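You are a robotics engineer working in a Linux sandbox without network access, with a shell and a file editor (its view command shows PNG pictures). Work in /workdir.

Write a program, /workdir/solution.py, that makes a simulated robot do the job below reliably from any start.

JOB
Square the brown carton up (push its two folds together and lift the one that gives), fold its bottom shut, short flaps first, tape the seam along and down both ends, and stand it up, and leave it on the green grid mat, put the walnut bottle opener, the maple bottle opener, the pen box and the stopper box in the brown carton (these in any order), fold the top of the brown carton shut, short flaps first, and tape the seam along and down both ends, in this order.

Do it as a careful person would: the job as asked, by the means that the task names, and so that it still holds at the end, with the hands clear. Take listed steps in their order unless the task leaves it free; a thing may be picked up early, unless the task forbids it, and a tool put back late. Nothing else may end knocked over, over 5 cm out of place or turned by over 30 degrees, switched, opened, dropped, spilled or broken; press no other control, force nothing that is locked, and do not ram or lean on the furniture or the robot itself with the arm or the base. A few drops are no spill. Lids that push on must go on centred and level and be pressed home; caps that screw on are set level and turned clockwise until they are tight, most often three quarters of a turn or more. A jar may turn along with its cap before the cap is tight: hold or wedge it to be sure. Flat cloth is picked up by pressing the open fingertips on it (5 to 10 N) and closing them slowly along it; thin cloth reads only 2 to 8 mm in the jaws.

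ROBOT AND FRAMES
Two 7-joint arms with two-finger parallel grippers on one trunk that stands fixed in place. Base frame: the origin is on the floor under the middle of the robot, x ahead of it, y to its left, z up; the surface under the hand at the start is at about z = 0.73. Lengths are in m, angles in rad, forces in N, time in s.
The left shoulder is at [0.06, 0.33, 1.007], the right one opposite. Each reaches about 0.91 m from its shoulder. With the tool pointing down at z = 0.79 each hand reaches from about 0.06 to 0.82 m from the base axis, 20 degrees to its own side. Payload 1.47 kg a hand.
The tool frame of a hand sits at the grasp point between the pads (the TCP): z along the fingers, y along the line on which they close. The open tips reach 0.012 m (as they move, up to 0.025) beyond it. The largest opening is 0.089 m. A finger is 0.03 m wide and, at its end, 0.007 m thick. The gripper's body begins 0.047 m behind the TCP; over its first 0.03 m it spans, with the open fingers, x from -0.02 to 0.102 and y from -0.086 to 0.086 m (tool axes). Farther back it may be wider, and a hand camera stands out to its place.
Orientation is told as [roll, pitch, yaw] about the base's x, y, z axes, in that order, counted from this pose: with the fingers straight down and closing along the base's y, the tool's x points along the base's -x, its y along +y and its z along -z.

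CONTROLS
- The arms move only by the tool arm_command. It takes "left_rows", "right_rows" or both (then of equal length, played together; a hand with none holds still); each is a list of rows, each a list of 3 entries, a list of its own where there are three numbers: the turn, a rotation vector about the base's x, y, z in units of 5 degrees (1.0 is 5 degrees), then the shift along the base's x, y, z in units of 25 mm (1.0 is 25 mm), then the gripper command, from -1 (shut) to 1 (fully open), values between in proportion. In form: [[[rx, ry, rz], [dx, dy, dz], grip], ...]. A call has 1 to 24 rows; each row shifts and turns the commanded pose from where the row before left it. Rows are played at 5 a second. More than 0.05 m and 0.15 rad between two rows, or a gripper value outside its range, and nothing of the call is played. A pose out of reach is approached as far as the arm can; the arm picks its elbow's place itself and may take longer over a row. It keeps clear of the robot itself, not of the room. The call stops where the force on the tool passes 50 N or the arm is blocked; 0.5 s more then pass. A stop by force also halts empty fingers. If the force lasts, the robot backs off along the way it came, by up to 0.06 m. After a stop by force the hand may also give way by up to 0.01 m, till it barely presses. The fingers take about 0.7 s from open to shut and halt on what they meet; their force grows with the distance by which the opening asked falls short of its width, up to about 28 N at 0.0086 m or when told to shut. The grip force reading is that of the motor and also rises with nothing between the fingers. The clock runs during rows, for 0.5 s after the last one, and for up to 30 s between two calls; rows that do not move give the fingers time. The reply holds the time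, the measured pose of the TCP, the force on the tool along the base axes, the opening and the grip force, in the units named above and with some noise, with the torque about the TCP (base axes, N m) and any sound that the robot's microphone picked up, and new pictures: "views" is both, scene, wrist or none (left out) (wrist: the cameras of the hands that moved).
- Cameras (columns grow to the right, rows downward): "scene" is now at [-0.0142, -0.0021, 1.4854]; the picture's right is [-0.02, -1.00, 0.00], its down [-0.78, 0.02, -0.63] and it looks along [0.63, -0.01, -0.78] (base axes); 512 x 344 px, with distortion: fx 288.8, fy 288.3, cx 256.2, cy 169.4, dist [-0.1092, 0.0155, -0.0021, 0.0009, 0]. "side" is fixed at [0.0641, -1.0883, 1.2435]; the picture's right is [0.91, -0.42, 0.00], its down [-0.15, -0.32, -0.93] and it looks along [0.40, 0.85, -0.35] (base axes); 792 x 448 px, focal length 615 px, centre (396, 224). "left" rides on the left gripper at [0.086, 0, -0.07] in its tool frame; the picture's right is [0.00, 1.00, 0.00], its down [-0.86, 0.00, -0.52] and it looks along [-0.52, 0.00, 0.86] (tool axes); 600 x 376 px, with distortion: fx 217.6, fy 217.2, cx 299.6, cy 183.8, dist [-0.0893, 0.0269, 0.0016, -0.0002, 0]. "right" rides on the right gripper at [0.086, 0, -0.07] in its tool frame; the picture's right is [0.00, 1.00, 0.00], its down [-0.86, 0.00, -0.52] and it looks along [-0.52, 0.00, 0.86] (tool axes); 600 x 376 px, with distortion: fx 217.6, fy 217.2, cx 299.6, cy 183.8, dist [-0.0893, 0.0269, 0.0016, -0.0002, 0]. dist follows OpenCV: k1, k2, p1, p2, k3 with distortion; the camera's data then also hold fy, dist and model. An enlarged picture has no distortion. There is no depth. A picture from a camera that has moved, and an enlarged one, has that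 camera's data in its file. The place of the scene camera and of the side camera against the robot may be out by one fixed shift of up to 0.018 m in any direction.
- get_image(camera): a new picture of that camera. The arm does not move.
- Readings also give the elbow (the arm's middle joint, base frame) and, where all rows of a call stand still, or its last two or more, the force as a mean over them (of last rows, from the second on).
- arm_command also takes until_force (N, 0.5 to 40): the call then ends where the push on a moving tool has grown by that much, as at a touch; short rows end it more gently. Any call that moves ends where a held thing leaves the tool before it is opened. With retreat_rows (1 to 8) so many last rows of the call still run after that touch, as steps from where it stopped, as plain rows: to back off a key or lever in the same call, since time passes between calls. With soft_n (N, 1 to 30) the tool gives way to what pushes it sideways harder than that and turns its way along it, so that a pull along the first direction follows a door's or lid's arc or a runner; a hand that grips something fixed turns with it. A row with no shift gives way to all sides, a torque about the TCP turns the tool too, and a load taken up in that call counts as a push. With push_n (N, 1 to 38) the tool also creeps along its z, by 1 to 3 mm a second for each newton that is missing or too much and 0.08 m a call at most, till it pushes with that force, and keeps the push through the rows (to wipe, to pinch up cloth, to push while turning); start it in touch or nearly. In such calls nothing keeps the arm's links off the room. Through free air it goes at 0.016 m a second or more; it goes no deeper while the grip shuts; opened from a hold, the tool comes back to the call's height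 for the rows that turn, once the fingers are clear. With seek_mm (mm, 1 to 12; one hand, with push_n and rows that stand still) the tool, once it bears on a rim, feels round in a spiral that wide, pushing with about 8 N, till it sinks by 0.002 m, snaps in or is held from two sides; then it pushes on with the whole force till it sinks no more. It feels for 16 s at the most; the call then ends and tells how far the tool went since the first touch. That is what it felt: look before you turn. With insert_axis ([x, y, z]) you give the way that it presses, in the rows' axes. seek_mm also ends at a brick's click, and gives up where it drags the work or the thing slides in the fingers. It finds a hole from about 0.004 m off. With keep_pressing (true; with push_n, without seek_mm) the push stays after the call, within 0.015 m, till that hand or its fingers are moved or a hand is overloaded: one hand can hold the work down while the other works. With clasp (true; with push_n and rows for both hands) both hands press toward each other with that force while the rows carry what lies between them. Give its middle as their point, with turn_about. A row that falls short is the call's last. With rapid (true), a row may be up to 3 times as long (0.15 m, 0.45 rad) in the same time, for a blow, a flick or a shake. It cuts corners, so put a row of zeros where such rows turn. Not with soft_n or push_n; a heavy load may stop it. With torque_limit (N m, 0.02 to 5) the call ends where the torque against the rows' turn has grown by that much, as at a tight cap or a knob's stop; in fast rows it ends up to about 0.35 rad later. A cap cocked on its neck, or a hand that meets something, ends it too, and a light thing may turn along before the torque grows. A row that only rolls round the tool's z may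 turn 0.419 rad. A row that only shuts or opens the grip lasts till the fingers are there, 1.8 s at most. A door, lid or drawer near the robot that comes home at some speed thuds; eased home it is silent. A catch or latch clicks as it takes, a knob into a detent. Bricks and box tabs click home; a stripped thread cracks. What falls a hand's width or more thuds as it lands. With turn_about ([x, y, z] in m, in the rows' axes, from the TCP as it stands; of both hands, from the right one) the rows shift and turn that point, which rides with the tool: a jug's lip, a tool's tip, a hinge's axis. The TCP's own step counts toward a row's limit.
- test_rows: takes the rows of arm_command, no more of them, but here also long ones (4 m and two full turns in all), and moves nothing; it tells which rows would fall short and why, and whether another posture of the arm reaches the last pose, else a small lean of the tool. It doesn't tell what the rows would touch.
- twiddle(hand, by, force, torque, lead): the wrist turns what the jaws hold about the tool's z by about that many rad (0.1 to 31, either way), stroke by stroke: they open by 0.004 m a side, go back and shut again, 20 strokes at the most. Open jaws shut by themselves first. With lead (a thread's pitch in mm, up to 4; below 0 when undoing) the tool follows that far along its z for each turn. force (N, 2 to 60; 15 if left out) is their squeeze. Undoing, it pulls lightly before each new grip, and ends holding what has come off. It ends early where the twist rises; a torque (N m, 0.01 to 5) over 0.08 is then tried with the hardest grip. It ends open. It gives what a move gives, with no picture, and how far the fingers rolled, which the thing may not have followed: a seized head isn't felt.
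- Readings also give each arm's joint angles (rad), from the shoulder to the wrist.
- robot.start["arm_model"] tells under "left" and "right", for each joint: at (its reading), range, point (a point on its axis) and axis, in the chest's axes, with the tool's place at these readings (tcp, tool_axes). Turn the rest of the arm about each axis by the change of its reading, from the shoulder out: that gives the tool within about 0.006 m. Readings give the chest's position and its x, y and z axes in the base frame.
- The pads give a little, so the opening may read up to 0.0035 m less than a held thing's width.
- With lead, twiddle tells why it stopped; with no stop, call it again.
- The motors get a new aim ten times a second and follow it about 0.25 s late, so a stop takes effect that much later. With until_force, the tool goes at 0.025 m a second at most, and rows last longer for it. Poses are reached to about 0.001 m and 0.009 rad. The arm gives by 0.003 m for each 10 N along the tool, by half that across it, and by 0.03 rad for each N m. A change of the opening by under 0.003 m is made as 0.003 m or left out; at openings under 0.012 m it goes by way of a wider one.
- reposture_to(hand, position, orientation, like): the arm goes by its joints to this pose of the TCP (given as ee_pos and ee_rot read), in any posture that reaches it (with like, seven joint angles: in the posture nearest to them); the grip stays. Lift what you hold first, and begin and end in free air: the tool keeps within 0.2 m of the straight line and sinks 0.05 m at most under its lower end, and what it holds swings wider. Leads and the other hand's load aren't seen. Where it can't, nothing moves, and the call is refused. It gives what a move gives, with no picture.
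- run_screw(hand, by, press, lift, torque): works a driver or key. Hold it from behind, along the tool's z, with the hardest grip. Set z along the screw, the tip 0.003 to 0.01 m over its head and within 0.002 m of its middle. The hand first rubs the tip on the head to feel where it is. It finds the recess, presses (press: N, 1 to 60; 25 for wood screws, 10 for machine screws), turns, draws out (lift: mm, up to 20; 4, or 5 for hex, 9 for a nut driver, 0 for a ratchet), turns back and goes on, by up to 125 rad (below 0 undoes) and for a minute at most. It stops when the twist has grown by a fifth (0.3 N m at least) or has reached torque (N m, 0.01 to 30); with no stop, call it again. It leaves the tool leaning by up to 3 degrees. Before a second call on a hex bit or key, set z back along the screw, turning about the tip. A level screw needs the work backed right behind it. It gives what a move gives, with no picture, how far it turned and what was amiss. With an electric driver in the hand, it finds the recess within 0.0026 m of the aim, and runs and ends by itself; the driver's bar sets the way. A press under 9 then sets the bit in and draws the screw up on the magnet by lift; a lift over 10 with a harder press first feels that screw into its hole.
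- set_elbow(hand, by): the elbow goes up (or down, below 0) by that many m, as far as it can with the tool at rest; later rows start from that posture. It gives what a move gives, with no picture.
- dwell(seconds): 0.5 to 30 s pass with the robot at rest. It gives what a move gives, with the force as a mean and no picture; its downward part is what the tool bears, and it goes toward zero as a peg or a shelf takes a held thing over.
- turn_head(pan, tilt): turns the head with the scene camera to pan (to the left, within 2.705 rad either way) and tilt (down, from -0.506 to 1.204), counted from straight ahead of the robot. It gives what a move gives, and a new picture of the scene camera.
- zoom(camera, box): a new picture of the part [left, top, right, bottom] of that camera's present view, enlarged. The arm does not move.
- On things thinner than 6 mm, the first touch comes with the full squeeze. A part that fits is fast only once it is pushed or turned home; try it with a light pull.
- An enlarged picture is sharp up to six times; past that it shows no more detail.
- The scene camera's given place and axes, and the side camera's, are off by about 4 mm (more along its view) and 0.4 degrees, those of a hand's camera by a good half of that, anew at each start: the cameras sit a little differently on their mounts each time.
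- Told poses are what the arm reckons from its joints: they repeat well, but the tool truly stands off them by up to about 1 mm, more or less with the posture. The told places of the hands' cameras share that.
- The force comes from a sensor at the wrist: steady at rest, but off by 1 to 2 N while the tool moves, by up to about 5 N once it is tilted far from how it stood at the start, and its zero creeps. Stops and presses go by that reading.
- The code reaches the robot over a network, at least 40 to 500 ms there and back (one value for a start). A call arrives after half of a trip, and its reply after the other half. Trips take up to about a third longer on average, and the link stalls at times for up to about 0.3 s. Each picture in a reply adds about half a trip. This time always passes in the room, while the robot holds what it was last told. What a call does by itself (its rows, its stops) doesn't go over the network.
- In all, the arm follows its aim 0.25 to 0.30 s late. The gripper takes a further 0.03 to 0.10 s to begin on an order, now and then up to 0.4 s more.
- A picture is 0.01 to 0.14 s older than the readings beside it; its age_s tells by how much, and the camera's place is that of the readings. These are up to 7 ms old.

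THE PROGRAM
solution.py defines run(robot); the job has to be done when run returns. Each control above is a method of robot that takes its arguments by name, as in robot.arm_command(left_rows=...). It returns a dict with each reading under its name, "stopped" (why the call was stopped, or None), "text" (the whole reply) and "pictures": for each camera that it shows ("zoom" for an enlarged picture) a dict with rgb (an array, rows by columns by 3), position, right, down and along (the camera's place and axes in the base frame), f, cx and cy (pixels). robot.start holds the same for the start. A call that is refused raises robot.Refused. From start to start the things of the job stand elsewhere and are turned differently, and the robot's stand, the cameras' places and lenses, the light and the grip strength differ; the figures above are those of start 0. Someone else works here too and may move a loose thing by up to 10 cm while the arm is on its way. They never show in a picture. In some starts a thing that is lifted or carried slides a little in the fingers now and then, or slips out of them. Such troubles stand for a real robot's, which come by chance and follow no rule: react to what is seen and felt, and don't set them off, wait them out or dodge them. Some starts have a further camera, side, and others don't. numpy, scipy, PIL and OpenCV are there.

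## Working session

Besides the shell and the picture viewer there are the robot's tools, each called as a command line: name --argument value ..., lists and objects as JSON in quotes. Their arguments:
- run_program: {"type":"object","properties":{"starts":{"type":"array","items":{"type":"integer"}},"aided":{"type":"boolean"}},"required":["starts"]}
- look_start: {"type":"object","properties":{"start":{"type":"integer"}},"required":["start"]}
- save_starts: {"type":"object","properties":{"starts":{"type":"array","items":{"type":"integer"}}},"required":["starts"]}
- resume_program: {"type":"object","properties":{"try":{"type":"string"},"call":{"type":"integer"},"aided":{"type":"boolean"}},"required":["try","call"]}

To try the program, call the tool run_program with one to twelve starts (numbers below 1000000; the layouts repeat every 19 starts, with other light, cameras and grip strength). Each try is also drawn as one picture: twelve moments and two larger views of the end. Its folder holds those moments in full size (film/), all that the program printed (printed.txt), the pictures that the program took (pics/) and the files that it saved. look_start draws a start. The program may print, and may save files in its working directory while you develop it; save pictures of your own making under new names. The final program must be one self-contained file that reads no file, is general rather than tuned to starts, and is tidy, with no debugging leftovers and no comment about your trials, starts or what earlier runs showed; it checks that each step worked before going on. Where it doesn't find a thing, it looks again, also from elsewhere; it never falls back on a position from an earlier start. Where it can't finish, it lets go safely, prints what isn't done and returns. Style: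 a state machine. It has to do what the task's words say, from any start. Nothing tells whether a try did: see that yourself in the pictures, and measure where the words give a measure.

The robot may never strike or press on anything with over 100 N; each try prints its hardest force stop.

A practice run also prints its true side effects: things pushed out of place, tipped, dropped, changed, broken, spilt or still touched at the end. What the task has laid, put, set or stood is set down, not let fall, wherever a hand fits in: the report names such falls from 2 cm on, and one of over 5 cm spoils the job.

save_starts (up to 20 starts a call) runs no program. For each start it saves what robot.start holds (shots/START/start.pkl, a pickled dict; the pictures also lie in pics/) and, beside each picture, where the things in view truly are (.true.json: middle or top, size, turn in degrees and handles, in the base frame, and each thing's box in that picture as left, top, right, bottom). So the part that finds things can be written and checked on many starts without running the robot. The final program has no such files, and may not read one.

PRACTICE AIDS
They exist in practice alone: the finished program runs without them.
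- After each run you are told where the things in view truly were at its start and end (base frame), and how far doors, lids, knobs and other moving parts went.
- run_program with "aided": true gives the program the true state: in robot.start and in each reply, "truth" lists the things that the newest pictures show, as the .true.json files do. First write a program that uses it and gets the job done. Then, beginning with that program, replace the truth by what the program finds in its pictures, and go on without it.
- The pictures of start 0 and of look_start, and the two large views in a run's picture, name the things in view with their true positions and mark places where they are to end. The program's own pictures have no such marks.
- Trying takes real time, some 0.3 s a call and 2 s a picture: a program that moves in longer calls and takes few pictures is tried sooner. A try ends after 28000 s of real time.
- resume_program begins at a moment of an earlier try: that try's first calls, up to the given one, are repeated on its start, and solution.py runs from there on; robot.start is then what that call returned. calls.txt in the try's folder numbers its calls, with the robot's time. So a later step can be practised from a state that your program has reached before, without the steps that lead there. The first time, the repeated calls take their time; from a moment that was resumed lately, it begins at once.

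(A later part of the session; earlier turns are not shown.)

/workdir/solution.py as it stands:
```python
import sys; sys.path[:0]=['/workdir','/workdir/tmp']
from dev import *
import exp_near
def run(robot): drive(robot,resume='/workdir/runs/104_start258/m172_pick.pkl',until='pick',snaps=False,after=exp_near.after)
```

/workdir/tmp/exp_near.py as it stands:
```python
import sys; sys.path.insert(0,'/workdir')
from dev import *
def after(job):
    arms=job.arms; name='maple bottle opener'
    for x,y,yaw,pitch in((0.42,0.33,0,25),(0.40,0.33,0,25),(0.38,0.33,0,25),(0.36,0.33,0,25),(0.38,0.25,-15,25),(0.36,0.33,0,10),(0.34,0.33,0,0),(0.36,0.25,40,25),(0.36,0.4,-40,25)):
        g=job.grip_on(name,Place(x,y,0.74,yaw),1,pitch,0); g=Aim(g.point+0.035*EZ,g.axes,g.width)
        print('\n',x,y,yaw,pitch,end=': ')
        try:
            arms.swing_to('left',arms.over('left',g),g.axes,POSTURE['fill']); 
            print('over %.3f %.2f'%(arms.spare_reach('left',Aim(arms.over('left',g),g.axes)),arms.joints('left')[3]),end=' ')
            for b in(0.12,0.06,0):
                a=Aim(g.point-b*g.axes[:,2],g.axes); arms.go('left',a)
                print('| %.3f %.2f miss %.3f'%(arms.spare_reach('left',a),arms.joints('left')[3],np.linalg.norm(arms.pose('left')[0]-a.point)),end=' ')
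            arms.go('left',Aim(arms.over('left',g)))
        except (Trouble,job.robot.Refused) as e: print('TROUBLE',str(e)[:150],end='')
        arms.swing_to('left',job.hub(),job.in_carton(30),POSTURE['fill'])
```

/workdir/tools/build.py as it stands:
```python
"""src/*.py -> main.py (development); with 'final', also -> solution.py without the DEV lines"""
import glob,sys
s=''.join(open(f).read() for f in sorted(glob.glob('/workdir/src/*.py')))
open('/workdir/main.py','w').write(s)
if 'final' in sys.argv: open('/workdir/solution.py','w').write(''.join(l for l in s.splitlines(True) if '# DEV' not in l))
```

```bash
cd /workdir && sed -n 420,820p src/d_job.py
```

```text
        return 'review_carton'

    def shift_carton(self):
        """Brings a carton that has been moved back to the work place: by its near flap, or clasped if it is shut."""
        if self.flaps[0] > 60:
            self.carry(self.box, [(self.work, 0)])
        else:
            self.pinch_flap(-1, self.flaps[0], (self.work, self.flaps[0]))
        self.box = self.work
        return 'review_carton'

    def crease(self, hand, angle, back=0.0, lift=0.0, width=None):
        """A hand at the end of a long flap: the left hand takes the near one, the right hand the far one."""
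        side, box = SIDE[hand], self.box
        roll = turn(box.ey, side * angle)
        axes = roll @ leaning(side * box.ey, side * box.ey, 57)
        point = box.at(-side * HALF_WIDE, side * 0.106, HALF_HIGH) + roll @ (0.064 * EZ)
        return Aim(point - back * axes[:, 2] + lift * EZ, axes, width)

    def long_flaps(self):
        """Creases each long flap with a pinch, so that it stays leaning in over the short ones."""
        arms, box = self.arms, self.box
        for hand in HANDS:
            if hand == 'right':
                arms.go(hand, Aim(arms.point[hand] + 0.11 * EZ), self.crease(hand, 18, 0.0, 0.06, 0.07), step=0.03)
            arms.go(hand, self.crease(hand, 18, 0.015, 0.05, 0.07), self.crease(hand, 18), Aim(width=0, rows=5),
                    step=0.02)
            arms.go(hand, *(self.crease(hand, angle) for angle in np.linspace(22, 68, 11)))
        arms.move(**{hand: [self.crease(hand, angle) for angle in np.linspace(63, 42, 5)] for hand in HANDS})
        arms.move(step=0.02, **{hand: [Aim(width=0.03, rows=3), self.crease(hand, 42, 0.08)] for hand in HANDS})
        arms.move(**{hand: [Aim(box.at(0, SIDE[hand] * 0.24, 0.2), leaning(box.ex, SIDE[hand] * box.ey, 20))]
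                     for hand in HANDS})
        return 'shut'

    def shut(self):
        """Presses both long flaps flat with the left hand's fingers astride the seam, and holds them so."""
        arms = self.arms
        box = self.see_carton(HALF_SHUT, SHUT)
        axes = leaning(-box.ey, box.ey, 40)

        def astride(angle, lift=0.0):
            width = min(WIDEST, 2 * (HALF_WIDE - 0.057 * sin(angle) + BOARD / 2 * cos(angle)))
            tips = box.at(0, 0.075, HALF_HIGH + 0.057 * cos(angle) + BOARD / 2 * sin(angle) + lift)
            return Aim(tips - axes @ vec(-0.015, 0, tip_reach(width)), axes, width)

        arms.go('left', Aim(box.at(0, 0.2, 0.2), axes, WIDEST), astride(36, 0.04), rest=2)
        self.free['left'] = arms.force('left')
        arms.go('left', astride(36), *(astride(angle) for angle in np.linspace(40, 90, 13)), astride(90, -0.007),
                step=0.015, rest=2)
        self.press_flaps()
        self.holding_flaps = True
        return 'take_gun'

    def press_flaps(self):
        self.arms.press('left', -EZ, 17, self.free['left'], 1800, 0.04)

    # -- tape

    def gun_grasp(self, gun, lift=0.0, tip=0.0, width=None):
        """The right hand at the gun, which may be lifted, or tipped onto its right rim."""
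        grip = gun_grip(gun, *self.lean)
        rim, tipped = gun.at(0, -0.055, -GUN_HEIGHT), turn(gun.ex, tip)
        point = rim + tipped @ (grip.point - rim) - lift * grip.axes[:, 2]
        return self.arms.reachable('right', Aim(point, tipped @ grip.axes, width))

    def least_lean(self, gun):
        """The pitch and roll of the most upright grip on the gun that the arm reaches, clear of the carton; or None."""
        def cost(lean):
            return np.hypot(lean[0], 2 * lean[1]) + 8000 * max(0, 0.008 - self.room_at_carton(gun_grip(gun, *lean)))

        leans = [lean for lean in product(range(-20, 31, 10), range(-30, 31, 10))
                 if self.arms.spare_reach('right', gun_grip(gun, *lean)) > 0.02]
        return min(leans, key=cost, default=None)

    def gun_ready(self):
        """The pose beside the carton in which the wrist is already bent back, and its joint angles."""
        joints = vec(*POSTURE['tape'])
        joints[0] += self.box.point[1] + 0.2
        return Aim(*self.arms.chain['right'].forward(joints)[:2]), joints

    def roller(self, along, over, tilt):
        """The right hand's pose that puts the roller at a place in the seam's plane, with the handle leaning ahead."""
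        box = self.box
        gun = turn(-box.ex, tilt) @ np.column_stack([-EZ, -box.ey, -box.ex])
        return Aim(box.at(0, along, TOP + over) + gun @ (self.hold.point - GUN_ROLLER), gun @ self.hold.axes)

    def roller_place(self):
        """Where the roller is, in the numbers that roller() takes."""
        point, axes = self.arms.pose('right')
        gun = self.box.axes.T @ axes @ self.hold.axes.T
        _, along, height = self.box.local(point) - gun @ (self.hold.point - GUN_ROLLER)
        return along, height - TOP, np.arctan2(-gun[1, 0], -gun[2, 0]) / DEG

    def see_hold(self):
        """Takes account of how the gun has shifted in the fingers, unless that is too much to tape with."""
        _, _, deeper, pitch, _ = self.eyes.gun_in_hand() - self.first_seen
        if abs(pitch) > 6.5 or abs(deeper) > 0.008:
            raise Trouble('the tape gun has turned in the fingers')
        trust = pitch ** 2 / (pitch ** 2 + 2 ** 2)
        self.hold = Aim(GUN_GRASP + trust * deeper * EZ, turn(EY, trust * pitch) @ GUN_HOLD)

    def find_gun_below(self, gun):
        """A close look at the gun from the right hand."""
        grip = gun_grip(gun, *self.lean)
        view = Aim(grip.point + grip.axes @ vec(-0.04, 0, -0.147), grip.axes, WIDEST)
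        self.arms.go('right', self.arms.reachable('right', view), step=0.03)
        if gun.rest != 'plate':
            # From straight above, the other ways in which the gun may rest are hard to tell apart.
            return self.eyes.gun(gun, (0.025, 0.025), [gun.rest], above='right')
        return self.eyes.gun(gun, above='right')

    def take_gun(self):
        """Grips the gun. If it does not lie in its place as it should, it is put there first."""
        arms = self.arms
        self.lean = self.least_lean(self.gun)
        if self.lean is None:
            return 'draw_gun'
        above = self.gun_grasp(self.gun, 0.16)
        arms.go('right', Aim(vec(min(above.point[0] - 0.05, 0.6), min(above.point[1], self.box.point[1] - 0.28), 1.05)))
        arms.swing_to('right', above.point, above.axes, gun_posture(self.gun))
        gun = self.find_gun_below(self.gun)
        self.lean = self.least_lean(gun)
        if gun_moved(gun, self.gun) and not gun_moved(self.gun, self.gun_home) and self.lean == UPRIGHT:
            self.gun_home = gun
        self.gun = gun
        if self.lean is None:
            return 'draw_gun'
        thick = RESTS[gun.rest].thick
        arms.go('right', self.gun_grasp(gun, 0.12, width=thick + 0.028), self.gun_grasp(gun, 0.06), step=0.02)
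        arms.approach(right=[self.gun_grasp(gun)])
        self.done.discard(STEPS[-1])
        arms.grasp('right', GUN, 0.8 * thick, 1.35 * thick)
        if gun.rest != 'plate':
            return 'flip_gun' if gun.rest == 'hub' else 'topple_gun'
        if not self.holding_flaps or self.lean != UPRIGHT or gun_moved(gun, self.gun_home):
            return 'fetch_gun'
        self.first_seen = self.eyes.gun_in_hand()
        return 'lift_gun'

    def fetch_gun(self):
        """Lifts a gun that is out of place. If it has to be turned round, that is done well away from the carton."""
        arms, gun, home = self.arms, self.gun, self.gun_home
        arms.go('right', self.gun_grasp(gun, 0.02), step=0.005)
        arms.go('right', self.gun_grasp(gun, 0.16), step=0.02)
        if cos(gun.yaw - home.yaw) < cos(45):
            clear = vec(0.5, self.box.point[1] - 0.37, 0.93)
            arms.go('right', Aim(clear), step=0.02)
            arms.swing_to('right', clear, self.gun_grasp(home).axes, POSTURE['gun'])
        return 'put_gun'

    def draw_gun(self):
        """Drags a gun that is out of reach nearer."""
        self.arms.park('right')
        self.draw_in('right', GUN, gun_shape(self.gun)[0], 0.13)
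        return 'review_gun'

    def flip_gun(self):
        """Turns the gun end over end. It is held by its tail, where its weight makes it swing in the fingers."""
        arms, gun = self.arms, self.gun
        tail = vec(0.4, self.gun_home.point[1], TABLE + GUN_HEIGHT + 0.004)

        def arc(end, ahead, degrees):
            """Where the tail is when it is raised about the nose."""
            return end + 0.28 * ((1 - cos(degrees)) * ahead + sin(degrees) * EZ)

        start = arms.point['right']
        way_up = [*(arc(start, gun.ex, degrees) for degrees in (15, 30, 45, 60)), start + 0.33 * EZ]
        arms.go('right', *(arms.reachable('right', Aim(point, arms.axes['right'])) for point in way_up), step=0.015)
        arms.swing_to('right', tail + vec(0.06, 0, 0.33), tool(-EZ, EX), POSTURE['park']['right'])
        arms.go('right', Aim(axes=leaning(EX, EX, 50), rows=12), Aim(rows=3), Aim(axes=leaning(EX, -EX, 30), rows=16))
        arms.go('right', *(Aim(arc(tail, EX, degrees)) for degrees in (60, 45, 30, 15, 3)), step=0.012)
        arms.go('right', Aim(tail - 0.005 * EZ), step=0.003, touch=5)
        arms.release('right', 0.05)
        return 'review_gun'

    def topple_gun(self):
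        """Slides the gun, which stands on edge, to where there is room round it, and tips it over onto its plate."""
        arms, gun = self.arms, self.gun
        fall = sin(RESTS[gun.rest].rolled) * gun.ey
        arm, axes = arms.point['right'] - gun.at(0, 0, -GUN_HEIGHT) - 0.024 * fall, arms.axes['right']
        # A handle that points up is brought down on the way; the gun then turns in the fingers.
        arm[2] = min(arm[2], 0.11)

        def tipped(foot, degrees):
            roll = turn(np.cross(EZ, fall), degrees)
            return Aim(foot + roll @ arm, roll @ axes)

        foot = vec(self.mat.point[0] - 0.03, self.gun_home.point[1] - 0.04, TABLE + 0.002) - 0.055 * fall
        foot += arms.reachable('right', tipped(foot, 44)).point - tipped(foot, 44).point
        arms.go('right', *(tipped(foot, degrees) for degrees in range(0, 45, 11)), step=0.01, swing=0.06)
        return 'review_gun'

    def lift_gun(self):
        """Tips the gun on the table and carries it so, since its weight twists it in the fingers most when level."""
        arms, gun = self.arms, self.gun
        ready, joints = self.gun_ready()
        arms.go('right', *(self.gun_grasp(gun, 0, share * TIPPED) for share in (0.25, 0.5, 0.75, 1)),
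                self.gun_grasp(gun, 0.02, TIPPED), step=0.005, swing=0.06)
        keys = np.linspace((*self.gun_grasp(gun, 0.1, TIPPED).point, gun.yaw - 180, gun.yaw - 90),
                           (*(ready.point + vec(0, 0.06, 0.02)), -115, -170), 5)
        arms.go('right', *(Aim(key[:3], leaning(*(turn(EZ, yaw) @ EX for yaw in key[3:]), TIPPED)) for key in keys),
                step=0.015, swing=0.08)
        arms.swing_to('right', ready.point, ready.axes, joints)
        self.see_hold()
        return 'first_end'

    def first_end(self):
        """Sticks the tape to the right end wall and rolls it up that wall and onto the seam."""
        arms, box = self.arms, self.box
        wall = -END - ROLLER_RADIUS
        arms.go('right', self.roller(wall - 0.08, 0, -40), self.roller(wall - 0.03, -0.03, -40), step=0.03)
        self.see_hold()
        self.press_flaps()
        arms.go('right', self.roller(wall - 0.008, -TAIL, -40), step=0.01, rest=3)
        free = self.free['right'] = arms.force('right')
        along = wall - 0.008 + arms.press('right', box.ey, 5.2, free, 900, 0.03)
        edge = along - 0.006
        arms.heard('rip')
        for over, tilt in ((-0.032, -37), (-0.02, -33), (-0.008, -28)):
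            arms.go('right', self.roller(along, over, tilt), step=0.004, rest=2)
            along += arms.press('right', box.ey, 5.2, free, 900, 0.008)
        arms.go('right', self.roller(along - 0.001, -0.002, -25), self.roller(edge + 0.0025, 0.009, -20),
                self.roller(edge + 0.005, 0.018, -10), self.roller(edge + 0.03, 0.018, 10),
                step=0.005, swing=0.1, rest=3)
        if not arms.heard('rip'):
            raise Trouble('the tape did not stick to the end wall')
        ride = 0.018 - arms.press('right', -EZ, 5.5, free, 3000, 0.016)
        longer = (self.roller_place()[1] - ROLLER_RADIUS) / cos(10)
        self.hold = Aim(self.hold.point - longer * EX, self.hold.axes)
        self.ride, self.far = ride - longer * cos(10), edge + longer * sin(40) - 2 * wall
        arms.go('right', self.roller(-0.04, self.ride, 10), step=0.005)
        return 'seam'

    def seam(self):
        """The left hand makes way, and the roller goes along the seam, kept pressing."""
        arms, box = self.arms, self.box
        self.holding_flaps = False
        arms.shift('left', 0.025 * EZ, step=0.005)
        arms.go('left', Aim(box.at(0, 0.25, 0.17)), Aim(box.at(0, 0.35, 0.3), width=0.045))
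        arms.swing_to('left', ASIDE, leaning(-box.ey, box.ey, 10), POSTURE['aside'])
        for leg in np.split(np.linspace((-0.04, 10), (self.far - 0.022, 65), 16)[1:], 3):
            arms.go('right', *(self.roller(along, self.ride - 0.002 * sin(tilt) ** 2, tilt) for along, tilt in leg),
                    step=0.009, rest=2)
            self.ride -= arms.press('right', -EZ, 5.2, self.free['right'], 1500, 0.01)
        return 'last_end'

    def last_end(self):
        """The left hand holds the carton down by its middle, since the roller is about to push it sideways."""
        arms, box = self.arms, self.box
        back = unit(box.ey - box.ex)
        axes = leaning(-back, back, 17)
        tips = box.at(0, 0, TOP) - axes @ vec(-FINGER_HALF, 0, tip_reach(0.045))
        arms.go('left', Aim(box.at(0, 0.2, 0.31), axes), Aim(box.at(0, 0.07, 0.21)), Aim(tips + 0.05 * EZ),
                Aim(tips + 0.004 * EZ), rest=3)
        arms.press('left', -EZ, 13, arms.force('left'), 1500, 0.028)
        return 'down_end'

    def down_end(self):
        """Rolls the tape over the edge and down the left end wall, and tips the gun till its blade cuts."""
        arms, box, far = self.arms, self.box, self.far
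        arms.go('right', self.roller(far - 0.012, self.ride - 0.002, 66), self.roller(far - 0.004, 0.004, 67),
                self.roller(far - 0.001, -0.003, 68), self.roller(far - 0.001, -0.01, 70), step=0.003, rest=3)
        wall = far - 0.001 - arms.press('right', -box.ey, 5.2, self.free['right'], 900, 0.016)
        sag = -0.01 - self.roller_place()[1]
        arms.go('right', self.roller(wall, sag - TAIL, 70), step=0.005, rest=2)
        arms.heard('snap')
        for tilt in (50, 41, 37, 32, 27):
            off_wall = max(0.0015, 0.0273 * sin(66 - tilt) - 0.012)
            arms.go('right', self.roller(wall + off_wall, sag - TAIL, tilt), swing=0.06, rest=2)
            if arms.heard('snap'):
                return 'leave_seam'
        raise Trouble('no cut was heard')

    def leave_seam(self):
        """Takes the gun off the carton, then the left hand unless it holds the flaps, and draws the gun back."""
        arms, box = self.arms, self.box
        along, over, tilt = self.roller_place()
        if over < 0.025:
            along += np.sign(along) * np.interp(abs(along), [HALF_LONG - 0.01, END], [0, 0.025])
            tilt = 60 if along > 0.1 else tilt
            arms.go('right', self.roller(along, over + 0.004, tilt), step=0.01)
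        if not self.holding_flaps and arms.point['left'][2] < box.point[2] + 0.2:
            arms.shift('left', 0.03 * EZ, step=0.01)
            arms.go('left', Aim(box.at(0, 0.07, 0.21)), Aim(box.at(0, 0.2, 0.31)), Aim(ASIDE))
        way_back = [key for key in ((0.05, 0.07, 40), (-0.1, 0.07, 0), (-0.24, 0.04, -30)) if key[0] < along]
        arms.go('right', self.roller(along, max(over, 0.03), tilt), *(self.roller(*key) for key in way_back),
                self.gun_ready()[0])
        return 'put_gun' if 'right' in arms.loads else 'review_gun'

    def put_gun(self):
        """Lays the gun in its place and checks that it lies there."""
        arms, home = self.arms, self.gun_home
        tip = TIPPED if self.lean == UPRIGHT else 0
        above = self.gun_grasp(home, 0.18, tip)
        arms.swing_to('right', above.point, above.axes, POSTURE['tipped'])
        arms.go('right', self.gun_grasp(home, 0.03, tip), step=0.02)
        arms.go('right', *(self.gun_grasp(home, 0.006, share * tip) for share in (1, 0.75, 0.5, 0.25, 0)),
                step=0.008, swing=0.08, rest=2)
        arms.go('right', self.gun_grasp(home, -0.002), step=0.003, touch=7)
        arms.release('right', 0.05)
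        arms.go('right', self.gun_grasp(home, 0.07), step=0.02)
        self.gun = self.find_gun_below(home)
        if self.holding_flaps or gun_moved(self.gun, home):
            return 'take_gun'
        self.done.add(STEPS[-1])
        arms.go('right', self.gun_grasp(home, 0.25))
        return 'check_tape'

    def check_tape(self):
        """Looks at the seam and at both end walls; where tape is missing, another strip is laid."""
        arms = self.arms
        box = self.see_carton(SHUT)
        shares = []
        for hand in HANDS:
            out = SIDE[hand] * box.ey
            arms.swing_to(hand, box.at(0, SIDE[hand] * 0.19, 0.15), leaning(out, out - 0.5 * box.ex, 28),
                          POSTURE['fold'][hand])
            arms.go(hand, Aim(width=WIDEST))
            shares += self.eyes.tape_shares(box, hand)
        arms.move(**{hand: [Aim(box.at(0, SIDE[hand] * 0.27, 0.19))] for hand in HANDS})
        if min(shares) < 0.8:
            print('the tape does not cover the seam and both ends')
            arms.park(*HANDS)
            return 'shut'
        self.done.add('fold and tape its ' + ('top' if self.upright else 'bottom'))
        return 'finish' if self.upright else 'turn_over'

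    # -- standing the carton up

    def clasp(self, place, roll, gap):
        """Both hands' fingertips at the end walls of the carton, which is rolled about its length."""
        aims, rolled = {}, turn(place.ey, roll)
        for hand, level in zip(HANDS, (110, 40)):
            pitch = np.interp(roll, [0, level, 180], [22, 0, -54])
            out = SIDE[hand] * place.ey
            axes = rolled @ tool(-cos(pitch) * out - sin(pitch) * EZ, EZ)
            away = END + FINGER_HALF * abs(sin(pitch)) + gap
            over = -0.01 + np.sign(pitch) * FINGER_HALF * (1 - cos(pitch))
            aims[hand] = Aim(place.point + away * out + over * rolled[:, 2] - tip_reach(0.06) * axes[:, 2], axes, 0.06)
        return aims

    def carry(self, box, keys):
        """Clasps the carton, carries it through some places and rolls, sets it down at the last and lets go."""
        arms = self.arms

        def both(*poses):
            aims = [self.clasp(*pose) for pose in poses]
            return {hand: [aim[hand] for aim in aims] for hand in HANDS}

        for hand, aim in self.clasp(box, 0, 0.06).items():
            arms.swing_to(hand, aim.point + 0.1 * EZ, aim.axes, POSTURE['clasp'][hand])
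        arms.move(step=0.025, rest=2, **both((box, 0, 0.05), (box, 0, 0.008)))
        free = {hand: arms.force(hand) for hand in HANDS}
        for gap in np.arange(-0.002, -0.016, -0.002):
            arms.move(step=0.004, rest=2, **both((box, 0, gap)))
            if min(SIDE[hand] * box.ey @ (arms.force(hand) - free[hand]) for hand in HANDS) > 7:
                break
        else:
            raise Trouble('the carton was not between the hands')
        goal, roll = keys[-1]
        keys = [(Place(*box.at(0, 0, 0.025), box.yaw), 0), *keys[:-1], (Place(*goal.at(0, 0, 0.03), goal.yaw), roll)]
        arms.move(step=0.015, swing=0.1, **both(*((*key, gap) for key in keys)))
        arms.move(step=0.005, **both((Place(*goal.at(0, 0, 0.001), goal.yaw), roll, gap)))
        arms.move(step=0.003, **both((goal, roll, 0.01)))
        arms.move(**{hand: [Aim(aim.point + 0.02 * EZ), Aim(aim.point + 0.22 * EZ)]
                     for hand, aim in self.clasp(goal, roll, 0.04).items()})
        self.box = self.work = goal

    def turn_over(self):
        """Rolls the carton over in the air and stands it on its taped bottom, on the mat."""
        work = self.work_place(0.042, TABLE + HALF_HIGH + 0.002)
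        air = Place(work.point[0] - 0.03, work.point[1], 0.92, work.yaw)
        self.carry(self.see_carton(SHUT), [(air, roll) for roll in range(10, 181, 10)] + [(work, 180)])
        self.upright = True
        self.arms.park(*HANDS)
        self.see_carton(OPEN)
        self.done.add('stand it up on the mat')
        return 'seek_good'

    # -- filling

    def grip_on(self, name, place, way, pitch, roll):
        """The left hand's pose round a good, with its camera toward one of the good's ends."""
        good = GOODS[name]
        _, wide, high = good.size
        ahead = way * place.ex
        axes = turn(ahead, roll) @ leaning(ahead, -ahead, pitch)
        lowest = max(0.003, high - 0.02 - 0.03 * sin(pitch) - wide * abs(sin(roll)))
        level = lowest + FINGER_HALF * sin(pitch) + (wide / 2 + 0.007) * abs(sin(roll))
        tips = vec(*place.point[:2], TABLE + level) + good.offset * ahead
        return Aim(tips - tip_reach(wide) * axes[:, 2], axes, wide + 0.022)

    def room_at_carton(self, aim):
        """The gap between the standing carton and a hand in a pose."""
        half = aim.width / 2 + 0.0415
        corners = vec(*([x, y, -0.06] for x in (-0.02, 0.02) for y in (-half, half)),
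                      [0.102, 0.025, -0.07], [0.102, -0.025, -0.07],
                      [-0.0625, 0, -0.115], [0, 0.052, -0.12], [0, -0.052, -0.12])
        seen = np.abs(self.box.local(aim.point + corners @ aim.axes.T)[:, :2]) - (HALF_WIDE, HALF_LONG)
        return seen.max(axis=1).min() - 0.005
```

```bash
cd /workdir && sed -n 820,1030p src/d_job.py; cat tools/rndgun.py
```

```text
    def best_grip(self, name, place, pitches, rolls):
        """The way, pitch and roll of the plainest grip that the arm reaches, or None."""
        back = self.arms.homeward('left', place.point)

        def merit(choice):
            aim = self.grip_on(name, place, *choice)
            leeway = self.arms.leeway('left', aim)
            if leeway < 0.003 or choice[0] * place.ex @ back > cos(35):
                return -np.inf
            return (1000 * min(self.room_at_carton(aim), 0.012) + 100 * min(leeway, 0.04)
                    - 0.5 * abs(choice[2]) - 0.1 * choice[1] - choice[0] * place.ex @ back)

        choice = max(product((1, -1), pitches, rolls), key=merit)
        return None if merit(choice) == -np.inf else choice

    def neighbours(self):
        """The outlines of the carton and of the goods that wait behind the present one."""
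        shapes = [good_shape(name, self.goods[name]) for name in self.waiting[1:]]
        return np.vstack([footprint(shape) for shape in (*shapes, standing_shape(self.box, OPEN)[:1])])

    def free_spot(self):
        """A clear place at which the held good can be laid down, and then be gripped as the carton needs it."""
        name, others = self.waiting[0], self.neighbours()
        long, wide, _ = GOODS[name].size

        def merit(place):
            gap = min(clearance(place, (long, wide), others), clearance(place, (0.05, wide + 0.02), others))
            if gap < 0.005:
                return gap - 1
            grips = [self.grip_on(name, place, 1, pitch, 0) for pitch in (self.pitch, GOODS[name].pitch)]
            room = min(min(self.room_at_carton(grip), self.arms.leeway('left', grip)) for grip in grips)
            return (min(room, 0.04) + min(gap, 0.03) - 0.03 * np.linalg.norm(place.point - self.hub())
                    - 0.0001 * abs(place.yaw + 45))

        grid = product(np.arange(-0.08, 0.13, 0.02), np.arange(0.26, 0.45, 0.02), range(-105, 46, 30))
        return max((Place(*self.mat.at(x, y, 0), yaw) for x, y, yaw in grid), key=merit)

    def pick(self):
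        """Picks the present good up. If that grip would not fit into the carton, the good is first laid down anew."""
        arms, name = self.arms, self.waiting[0]
        place = self.goods[name]
        choice = self.best_grip(name, place, [GOODS[name].pitch], (0, 7, -7))
        direct = choice and (place is self.spot or self.room_at_carton(self.grip_on(name, place, *choice)) > 0)
        if not direct:
            choice = self.best_grip(name, place, range(5, 46, 10), (0, 7, -7, 14, -14))
        if choice is None:
            return 'draw_good'
        grip = self.grip_on(name, place, *choice)
        arms.swing_to('left', arms.over('left', grip), grip.axes, POSTURE['fill'])
        arms.go('left', Aim(grip.point - 0.12 * grip.axes[:, 2], width=grip.width))
        seen = self.eyes.good(name, place, above='left')
        self.goods[name] = Place(*seen.point, place.yaw + (seen.yaw - place.yaw + 90) % 180 - 90)
        if apart(seen, place) > 0.02:
            arms.go('left', Aim(arms.over('left', grip)))
            return 'pick'
        place = self.goods[name]
        grip = self.grip_on(name, place, *choice)
        # The fingers open less beside a close neighbour, and at every other try, in case one has come there unseen.
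        gap = clearance(place, (0.07, GOODS[name].size[1]), self.neighbours())
        if gap < 0.022 or self.visits[self.stage('review_goods')] % 2:
            grip.width -= 0.011
        arms.go('left', Aim(grip.point - 0.06 * grip.axes[:, 2], grip.axes, grip.width), step=0.02)
        arms.approach(left=[grip])
        arms.grasp('left', name, 0.017, 0.052)
        self.held = grip.axes.T @ (vec(*place.point[:2], TABLE) - grip.point)
        self.pitch, self.last_known = choice[1], 'hand'
        arms.go('left', Aim(grip.point + 0.03 * EZ - 0.01 * grip.axes[:, 2]), Aim(arms.over('left', grip)), step=0.025)
        return 'stow' if direct and not self.on_edge() else 'fetch'

    def draw_good(self):
        """Drags a good that is out of reach nearer."""
        name = self.waiting[0]
        self.draw_in('left', name, good_shape(name, self.goods[name])[0], 0.06)
        return 'seek_good'

    def on_edge(self):
        """Whether the fingers hold a flat good by its faces."""
        return self.arms.width('left') < 0.031

    def hub(self):
        """A point in free air beside the carton."""
        return vec(self.box.point[0] - 0.03, self.box.point[1] + 0.33, 1.02)

    def set_down(self, point, slack):
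        """Lowers the good to a point, and lets go where it touches unless that is too far above."""
        arms = self.arms
        for touch in (2.5, 4):
            arms.go('left', Aim(rows=2))
            arms.go('left', Aim(point - 0.008 * EZ), step=0.003, touch=touch)
            if arms.point['left'][2] - point[2] < 0.008:
                break
        if arms.point['left'][2] - point[2] > slack:
            raise Trouble(f'the {self.waiting[0]} met something on its way down')
        arms.release('left', arms.width('left') + 0.009)

    def fetch(self):
        """Lays a good down within easy reach. One that is on edge is tilted, to lie down."""
        arms, name, place = self.arms, self.waiting[0], self.free_spot()
        level, *tilted = (self.grip_on(name, place, 1, self.pitch, roll) for roll in (0, 45, -45))
        grip = max(tilted, key=self.room_at_carton) if self.on_edge() else level
        arms.swing_to('left', arms.over('left', level), level.axes, POSTURE['fill'])
        arms.go('left', Aim(grip.point + 0.08 * EZ), Aim(grip.point + 0.04 * EZ, grip.axes), step=0.025)
        self.set_down(grip.point, 0.05)
        self.last_known = 'table'
        arms.go('left', Aim(grip.point - 0.06 * grip.axes[:, 2]), Aim(arms.over('left', level), level.axes), step=0.025)
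        self.goods[name] = self.spot = place
        return 'pick' if apart(self.box, self.work) < 0.03 else 'review_carton'

    def in_carton(self, pitch, roll=0.0, yaw=0.0):
        """The left hand's axes in the carton, where it fits with its camera toward the right end."""
        return turn(EZ, yaw) @ turn(self.box.ey, roll) @ leaning(-self.box.ey, self.box.ey, pitch)

    def to_hub(self):
        """Takes the left hand beside the open carton, and sees where that stands."""
        self.arms.swing_to('left', self.hub(), self.in_carton(30), POSTURE['fill'])
        return self.see_carton(OPEN)

    def look_in(self):
        """How the carton's inside looks from above."""
        box = self.to_hub()
        self.arms.go('left', Aim(box.at(0, 0.03, 0.205), self.in_carton(30), WIDEST, rows=4))
        contents = self.eyes.contents(box)
        self.arms.go('left', Aim(self.hub()))
        return contents

    @contextmanager
    def reaching_in(self, goal, pitch):
        """Takes the left hand down between the flaps to a pose, and out again whatever happens there."""
        arms, box = self.arms, self.box
        along = min(0.02, box.local(goal.point)[1])
        way_in = [Aim(box.at(0, along, 0.205), self.in_carton(30), goal.width),
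                  Aim(box.at(0, along, 0.105), self.in_carton(max(17, pitch))), Aim(goal.point, goal.axes)]
        arms.go('left', Aim(box.at(0, 0.02, 0.245), way_in[0].axes), way_in[0], rest=2)
        try:
            if arms.go('left', *way_in[1:], step=0.008, swing=0.04, touch=5):
                raise Trouble('the left hand met something on its way into the carton')
            yield
        finally:
            way_out = [aim for aim in way_in[:0:-1] if aim.point[2] > arms.point['left'][2]]
            arms.go('left', *way_out, Aim(way_in[0].point, way_in[0].axes), step=0.015, swing=0.06)

    def seek_good(self):
        """Sees whether the present good is in the carton, laid or fallen; if it is not, finds it on the table."""
        name, contents = self.waiting[0], self.look_in()
        self.inside = None if self.last_known == 'table' else newcomer(self.contents, contents)
        if not self.inside:
            self.arms.park('left')
            self.goods[name] = self.find_good(name)
        elif self.last_known == 'carton':
            self.done.add(f'put the {self.waiting.pop(0)} in')
        elif self.visits[self.stage('retrieve')] < 3:
            return 'retrieve'
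        else:
            print(f'the {self.waiting.pop(0)} stays in the carton as it fell')
        self.contents, self.last_known = contents, 'table'
        if self.waiting:
            return 'pick'
        self.arms.park('left')
        return 'short_flaps'

    def stow(self):
        """Lays the good in its berth: the stopper box on the floor at one end, the others in a pile at the other."""
        name, box = self.waiting[0], self.to_hub()
        good = GOODS[name]
        under = sum(other.size[2] for key, other in GOODS.items()
                    if key not in self.waiting and other.berth[1] * good.berth[1] > 0)
        level = -HALF_HIGH + 1.5 * BOARD + under + good.size[1] / 2 * abs(sin(good.roll))
        berth = self.in_carton(good.pitch, good.roll, BERTH_YAW)
        down = box.at(*good.berth, level) - berth @ self.held
        with self.reaching_in(Aim(down + 0.03 * EZ, berth), good.pitch):
            self.set_down(down, 0.02)
            self.last_known = 'carton'
            self.arms.shift('left', -0.012 * berth[:, 2], step=0.015)
        self.arms.go('left', Aim(self.hub()))
        return 'seek_good'

    def retrieve(self):
        """Takes out a good that has fallen into the carton, so that it can be laid in. Its height is felt for."""
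        arms, name, box, fallen = self.arms, self.waiting[0], self.box, self.inside
        x, y, _ = fallen.point + (np.clip(fallen.point[1], -0.04, 0.04) - fallen.point[1]) * fallen.ey
        pitch, yaw = np.interp(y, [-0.03, 0.04], [25, 0]), np.clip(fallen.yaw, -30, 30)
        axes = min((self.in_carton(pitch, roll, yaw) for roll in range(-20, 21)),
                   key=lambda axes: abs(x - 0.09 * axes[:, 2] @ box.ex))
        with self.reaching_in(Aim(box.at(x, y, 0.06) - tip_reach(0) * axes[:, 2], axes, 0), pitch):
            if not arms.shift('left', -0.1 * EZ, step=0.005, touch=3):
                raise Trouble(f'the {name} was not felt')
            top = arms.point['left']
            arms.go('left', Aim(top + 0.012 * EZ), Aim(width=0.051, rows=5))
            arms.go('left', Aim(top - 0.02 * EZ), step=0.004, touch=6)
            arms.grasp('left', name, 0.017, 0.05)
        self.pitch = pitch
        arms.go('left', Aim(self.hub()))
        return 'fetch'

    def finish(self):
        """Takes the hands clear."""
        self.arms.park(*HANDS)
        return 'report'

    def report(self):
        """Tells what is not done."""
        left = [step for step in STEPS if step not in self.done]
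        print('Not done: ' + '; '.join(left) if left else 'The job is done.')
        return 'stop'


def run(robot):
    job, state = Job(robot), 'survey'
    while state != 'stop':
        state = job.step(state)
import sys,pickle,json,collections; sys.path[:0]=['/workdir','/workdir/tools']
from main import *
from layouts import things
from dev import tplace
S=pickle.load(open('/workdir/shots/0/start.pkl','rb'))
class R: start=S
G=json.load(open('/workdir/tools/guns.json'))
def info(J,g):
    J.gun=J.gun_home=g; o=[]
    for slack,z in((0.06,ON_FLAPS),(0.042,TABLE+HALF_HIGH+0.002)):
        J.box=J.work_place(slack,z); u=gun_grip(g,*UPRIGHT)
        o.append((J.least_lean(g),round(J.room_at_carton(u),3),round(J.arms.spare_reach('right',u),3),round(clearance(J.box,(0.16,0.23),footprint(gun_shape(g))),3)))
    return o
for n in range(19):
    T=things(n); J=Job(R); J.mat=Place(*T['green grid mat']['top'],0); J.goods={k:tplace(T[k]) for k in GOODS}
    print(n,str(info(J,Place(*G[str(n)]))).replace('np.float64',''))
rng=np.random.default_rng(0); bad=0; N=0
for it in range(400):
    J.mat=Place(rng.choice([.488,.538,.538,.588,.638]),rng.choice([-.26,-.21,-.16,-.11,-.06]),TABLE,0); J.goods={'pen box':Place(*J.mat.at(0,0.25,0),0)}
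    d=vec(rng.uniform(-0.03,0.14),rng.uniform(-0.37,-0.245),GUN_HEIGHT); g=Place(*J.mat.at(*d),rng.uniform(-35,35))
    if np.hypot(g.point[0]-.06,g.point[1]+.33)>0.73: continue
    o=info(J,g); N+=1
    if any(x[0]!=UPRIGHT or x[3]<0.012 for x in o):
        bad+=1
        if bad<12: print(J.mat.point[:2],d[:2].round(3),round(g.yaw),str(o).replace('np.float64',''))
print(bad,N)
```

```bash
cd /workdir && tools/py tools/rndgun.py 2>&1 | cut -c1-220; grep -n "def reachable" -A12 src/a_base.py; grep -n "def spare_reach" -A8 src/a_base.py; grep -n "def gun_grip" -A14 src/b_things.py; grep -n "def gun_moved" -A6 src/*.py
```

```text
0 [((0, 0), (0.187), (0.078), (0.201)), ((0, 0), (0.187), (0.078), (0.201))]
1 [((0, 0), (0.239), (0.148), (0.234)), ((0, 0), (0.239), (0.148), (0.234))]
2 [((0, 0), (0.207), (0.098), (0.214)), ((0, 0), (0.203), (0.098), (0.209))]
3 [((0, 0), (0.052), (0.23), (0.06)), ((0, 0), (0.052), (0.23), (0.06))]
4 [((0, 0), (0.084), (0.255), (0.091)), ((0, 0), (0.084), (0.255), (0.091))]
5 [((0, 0), (0.185), (0.21), (0.193)), ((0, 0), (0.185), (0.21), (0.193))]
6 [((0, 0), (0.125), (0.258), (0.149)), ((0, 0), (0.125), (0.258), (0.149))]
7 [((0, 0), (0.088), (0.163), (0.12)), ((0, 0), (0.084), (0.163), (0.125))]
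8 [((0, 0), (0.111), (0.152), (0.111)), ((0, 0), (0.111), (0.152), (0.111))]
9 [((0, 0), (0.183), (0.202), (0.2)), ((0, 0), (0.183), (0.202), (0.2))]
10 [((0, 0), (0.074), (0.309), (0.081)), ((0, 0), (0.074), (0.309), (0.081))]
11 [((0, 0), (0.087), (0.254), (0.095)), ((0, 0), (0.087), (0.254), (0.095))]
12 [((0, 0), (0.218), (0.184), (0.226)), ((0, 0), (0.218), (0.184), (0.226))]
13 [((0, 0), (0.112), (0.197), (0.113)), ((0, 0), (0.112), (0.197), (0.113))]
14 [((0, 0), (0.181), (0.196), (0.148)), ((0, 0), (0.181), (0.196), (0.148))]
15 [((0, 0), (0.192), (0.169), (0.2)), ((0, 0), (0.192), (0.169), (0.2))]
16 [((0, 0), (0.136), (0.236), (0.182)), ((0, 0), (0.136), (0.236), (0.182))]
17 [((0, 0), (0.169), (0.216), (0.177)), ((0, 0), (0.169), (0.216), (0.177))]
18 [((0, 0), (0.173), (0.139), (0.19)), ((0, 0), (0.169), (0.139), (0.186))]
[ 0.638 -0.26 ] [ 0.117 -0.247] 32 [((-10, 0), (0.214), (0.015), (0.182)), ((-10, 0), (0.21), (0.015), (0.175))]
[ 0.638 -0.16 ] [ 0.125 -0.365] 23 [((-10, 0), (0.249), (0.011), (0.229)), ((-10, 0), (0.244), (0.011), (0.223))]
[ 0.638 -0.16 ] [ 0.131 -0.331] 18 [((-10, 0), (0.215), (0.02), (0.205)), ((-10, 0), (0.21), (0.02), (0.197))]
[ 0.638 -0.06 ] [ 0.089 -0.257] -34 [((10, 0), (0.003), (0.097), (0.022)), ((10, 0), (-0.002), (0.097), (0.017))]
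[ 0.488 -0.11 ] [-0.013 -0.261] 32 [((0, 0), (0.08), (0.323), (0.011)), ((0, 0), (0.08), (0.323), (0.011))]
[ 0.588 -0.06 ] [ 0.013 -0.246] -32 [((10, 0), (0.002), (0.223), (0.017)), ((10, 0), (0.002), (0.223), (0.017))]
6 394
214:    def reachable(self, hand, aim):
215-        """A pose, drawn back toward the robot where the arm is too short for it."""
216-        return Aim(aim.point - 1.2 * max(0.0, 0.02 - self.spare_reach(hand, aim)) * EX, aim.axes, aim.width)
217-
218-    def balls(self, camera):
219-        """Balls (x, y, z, radius) that cover those parts of the arms that a camera may see."""
220-        balls = []
221-        for hand in HANDS:
222-            point, axes = self.pose(hand)
223-            half, tip = self.width(hand) / 2, tip_reach(self.width(hand))
224-            parts = [(x, side * (half + y), z, radius) for side in (1, -1) for x in (-0.009, 0.009) for y, z, radius in
225-                     ((0.003, tip - 0.005, 0.01), (0.004, tip - 0.017, 0.011), (0.008, tip - 0.032, 0.015),
226-                      (0.018, -0.035, 0.02), (0.02, -0.055, 0.025))]
197:    def spare_reach(self, hand, aim):
198-        """How much farther from the shoulder the wrist could be in a pose."""
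199-        return REACH - np.linalg.norm(aim.point - WRIST * aim.axes[:, 2] - self.chain[hand].points[1])
200-
201-    def leeway(self, hand, aim):
202-        """How far the arm stays from being stretched out or folded up, on the last of its way to a grip."""
203-        spare = [self.spare_reach(hand, Aim(aim.point - back * aim.axes[:, 2], aim.axes)) for back in (0, 0.06, 0.12)]
204-        return min(*spare, REACH - FOLDED - max(spare))
205-
125:def gun_grip(gun, pitch, roll):
126-    """A hand round the gun, with its wrist leaning toward the nose and toward the gun's right."""
127-    rest, axes = RESTS[gun.rest], gun.axes @ turn(EX, roll) @ turn(EY, pitch) @ GUN_HOLD
128-    return Aim(gun.at(*rest.grasp) - 0.02 * abs(sin(roll)) * axes[:, 2], axes, rest.thick + 0.028)
129-
130-
131-def gun_posture(gun):
132-    """Joint angles for a grip on the gun. The wrist can follow a large turn of it only one way round."""
133-    *arm, roll = POSTURE['gun']
134-    return [*arm, roll if cos(gun.yaw) > cos(35) else roll - gun.yaw % 360 * DEG]
135-
136-
137-def footprint(shape):
138-    """Points close together all round the foot of a shape."""
139-    feet = [np.float32(body[:, :2]) for body in shape]
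src/b_things.py:120:def gun_moved(first, second):
src/b_things.py-121-    way = max(np.linalg.norm(first.at(x, 0, 0) - second.at(x, 0, 0)) for x in (-0.08, 0.08))
src/b_things.py-122-    return way > 0.03 or first.rest != second.rest
src/b_things.py-123-
src/b_things.py-124-
src/b_things.py-125-def gun_grip(gun, pitch, roll):
src/b_things.py-126-    """A hand round the gun, with its wrist leaning toward the nose and toward the gun's right."""
```

```bash
cd /workdir && python3 tools/build.py && cp tmp/wrapper.py solution.py && cat solution.py
```

```text
import sys; sys.path.insert(0,'/workdir')
from dev import *
def run(robot): drive(robot,snaps=False)
```

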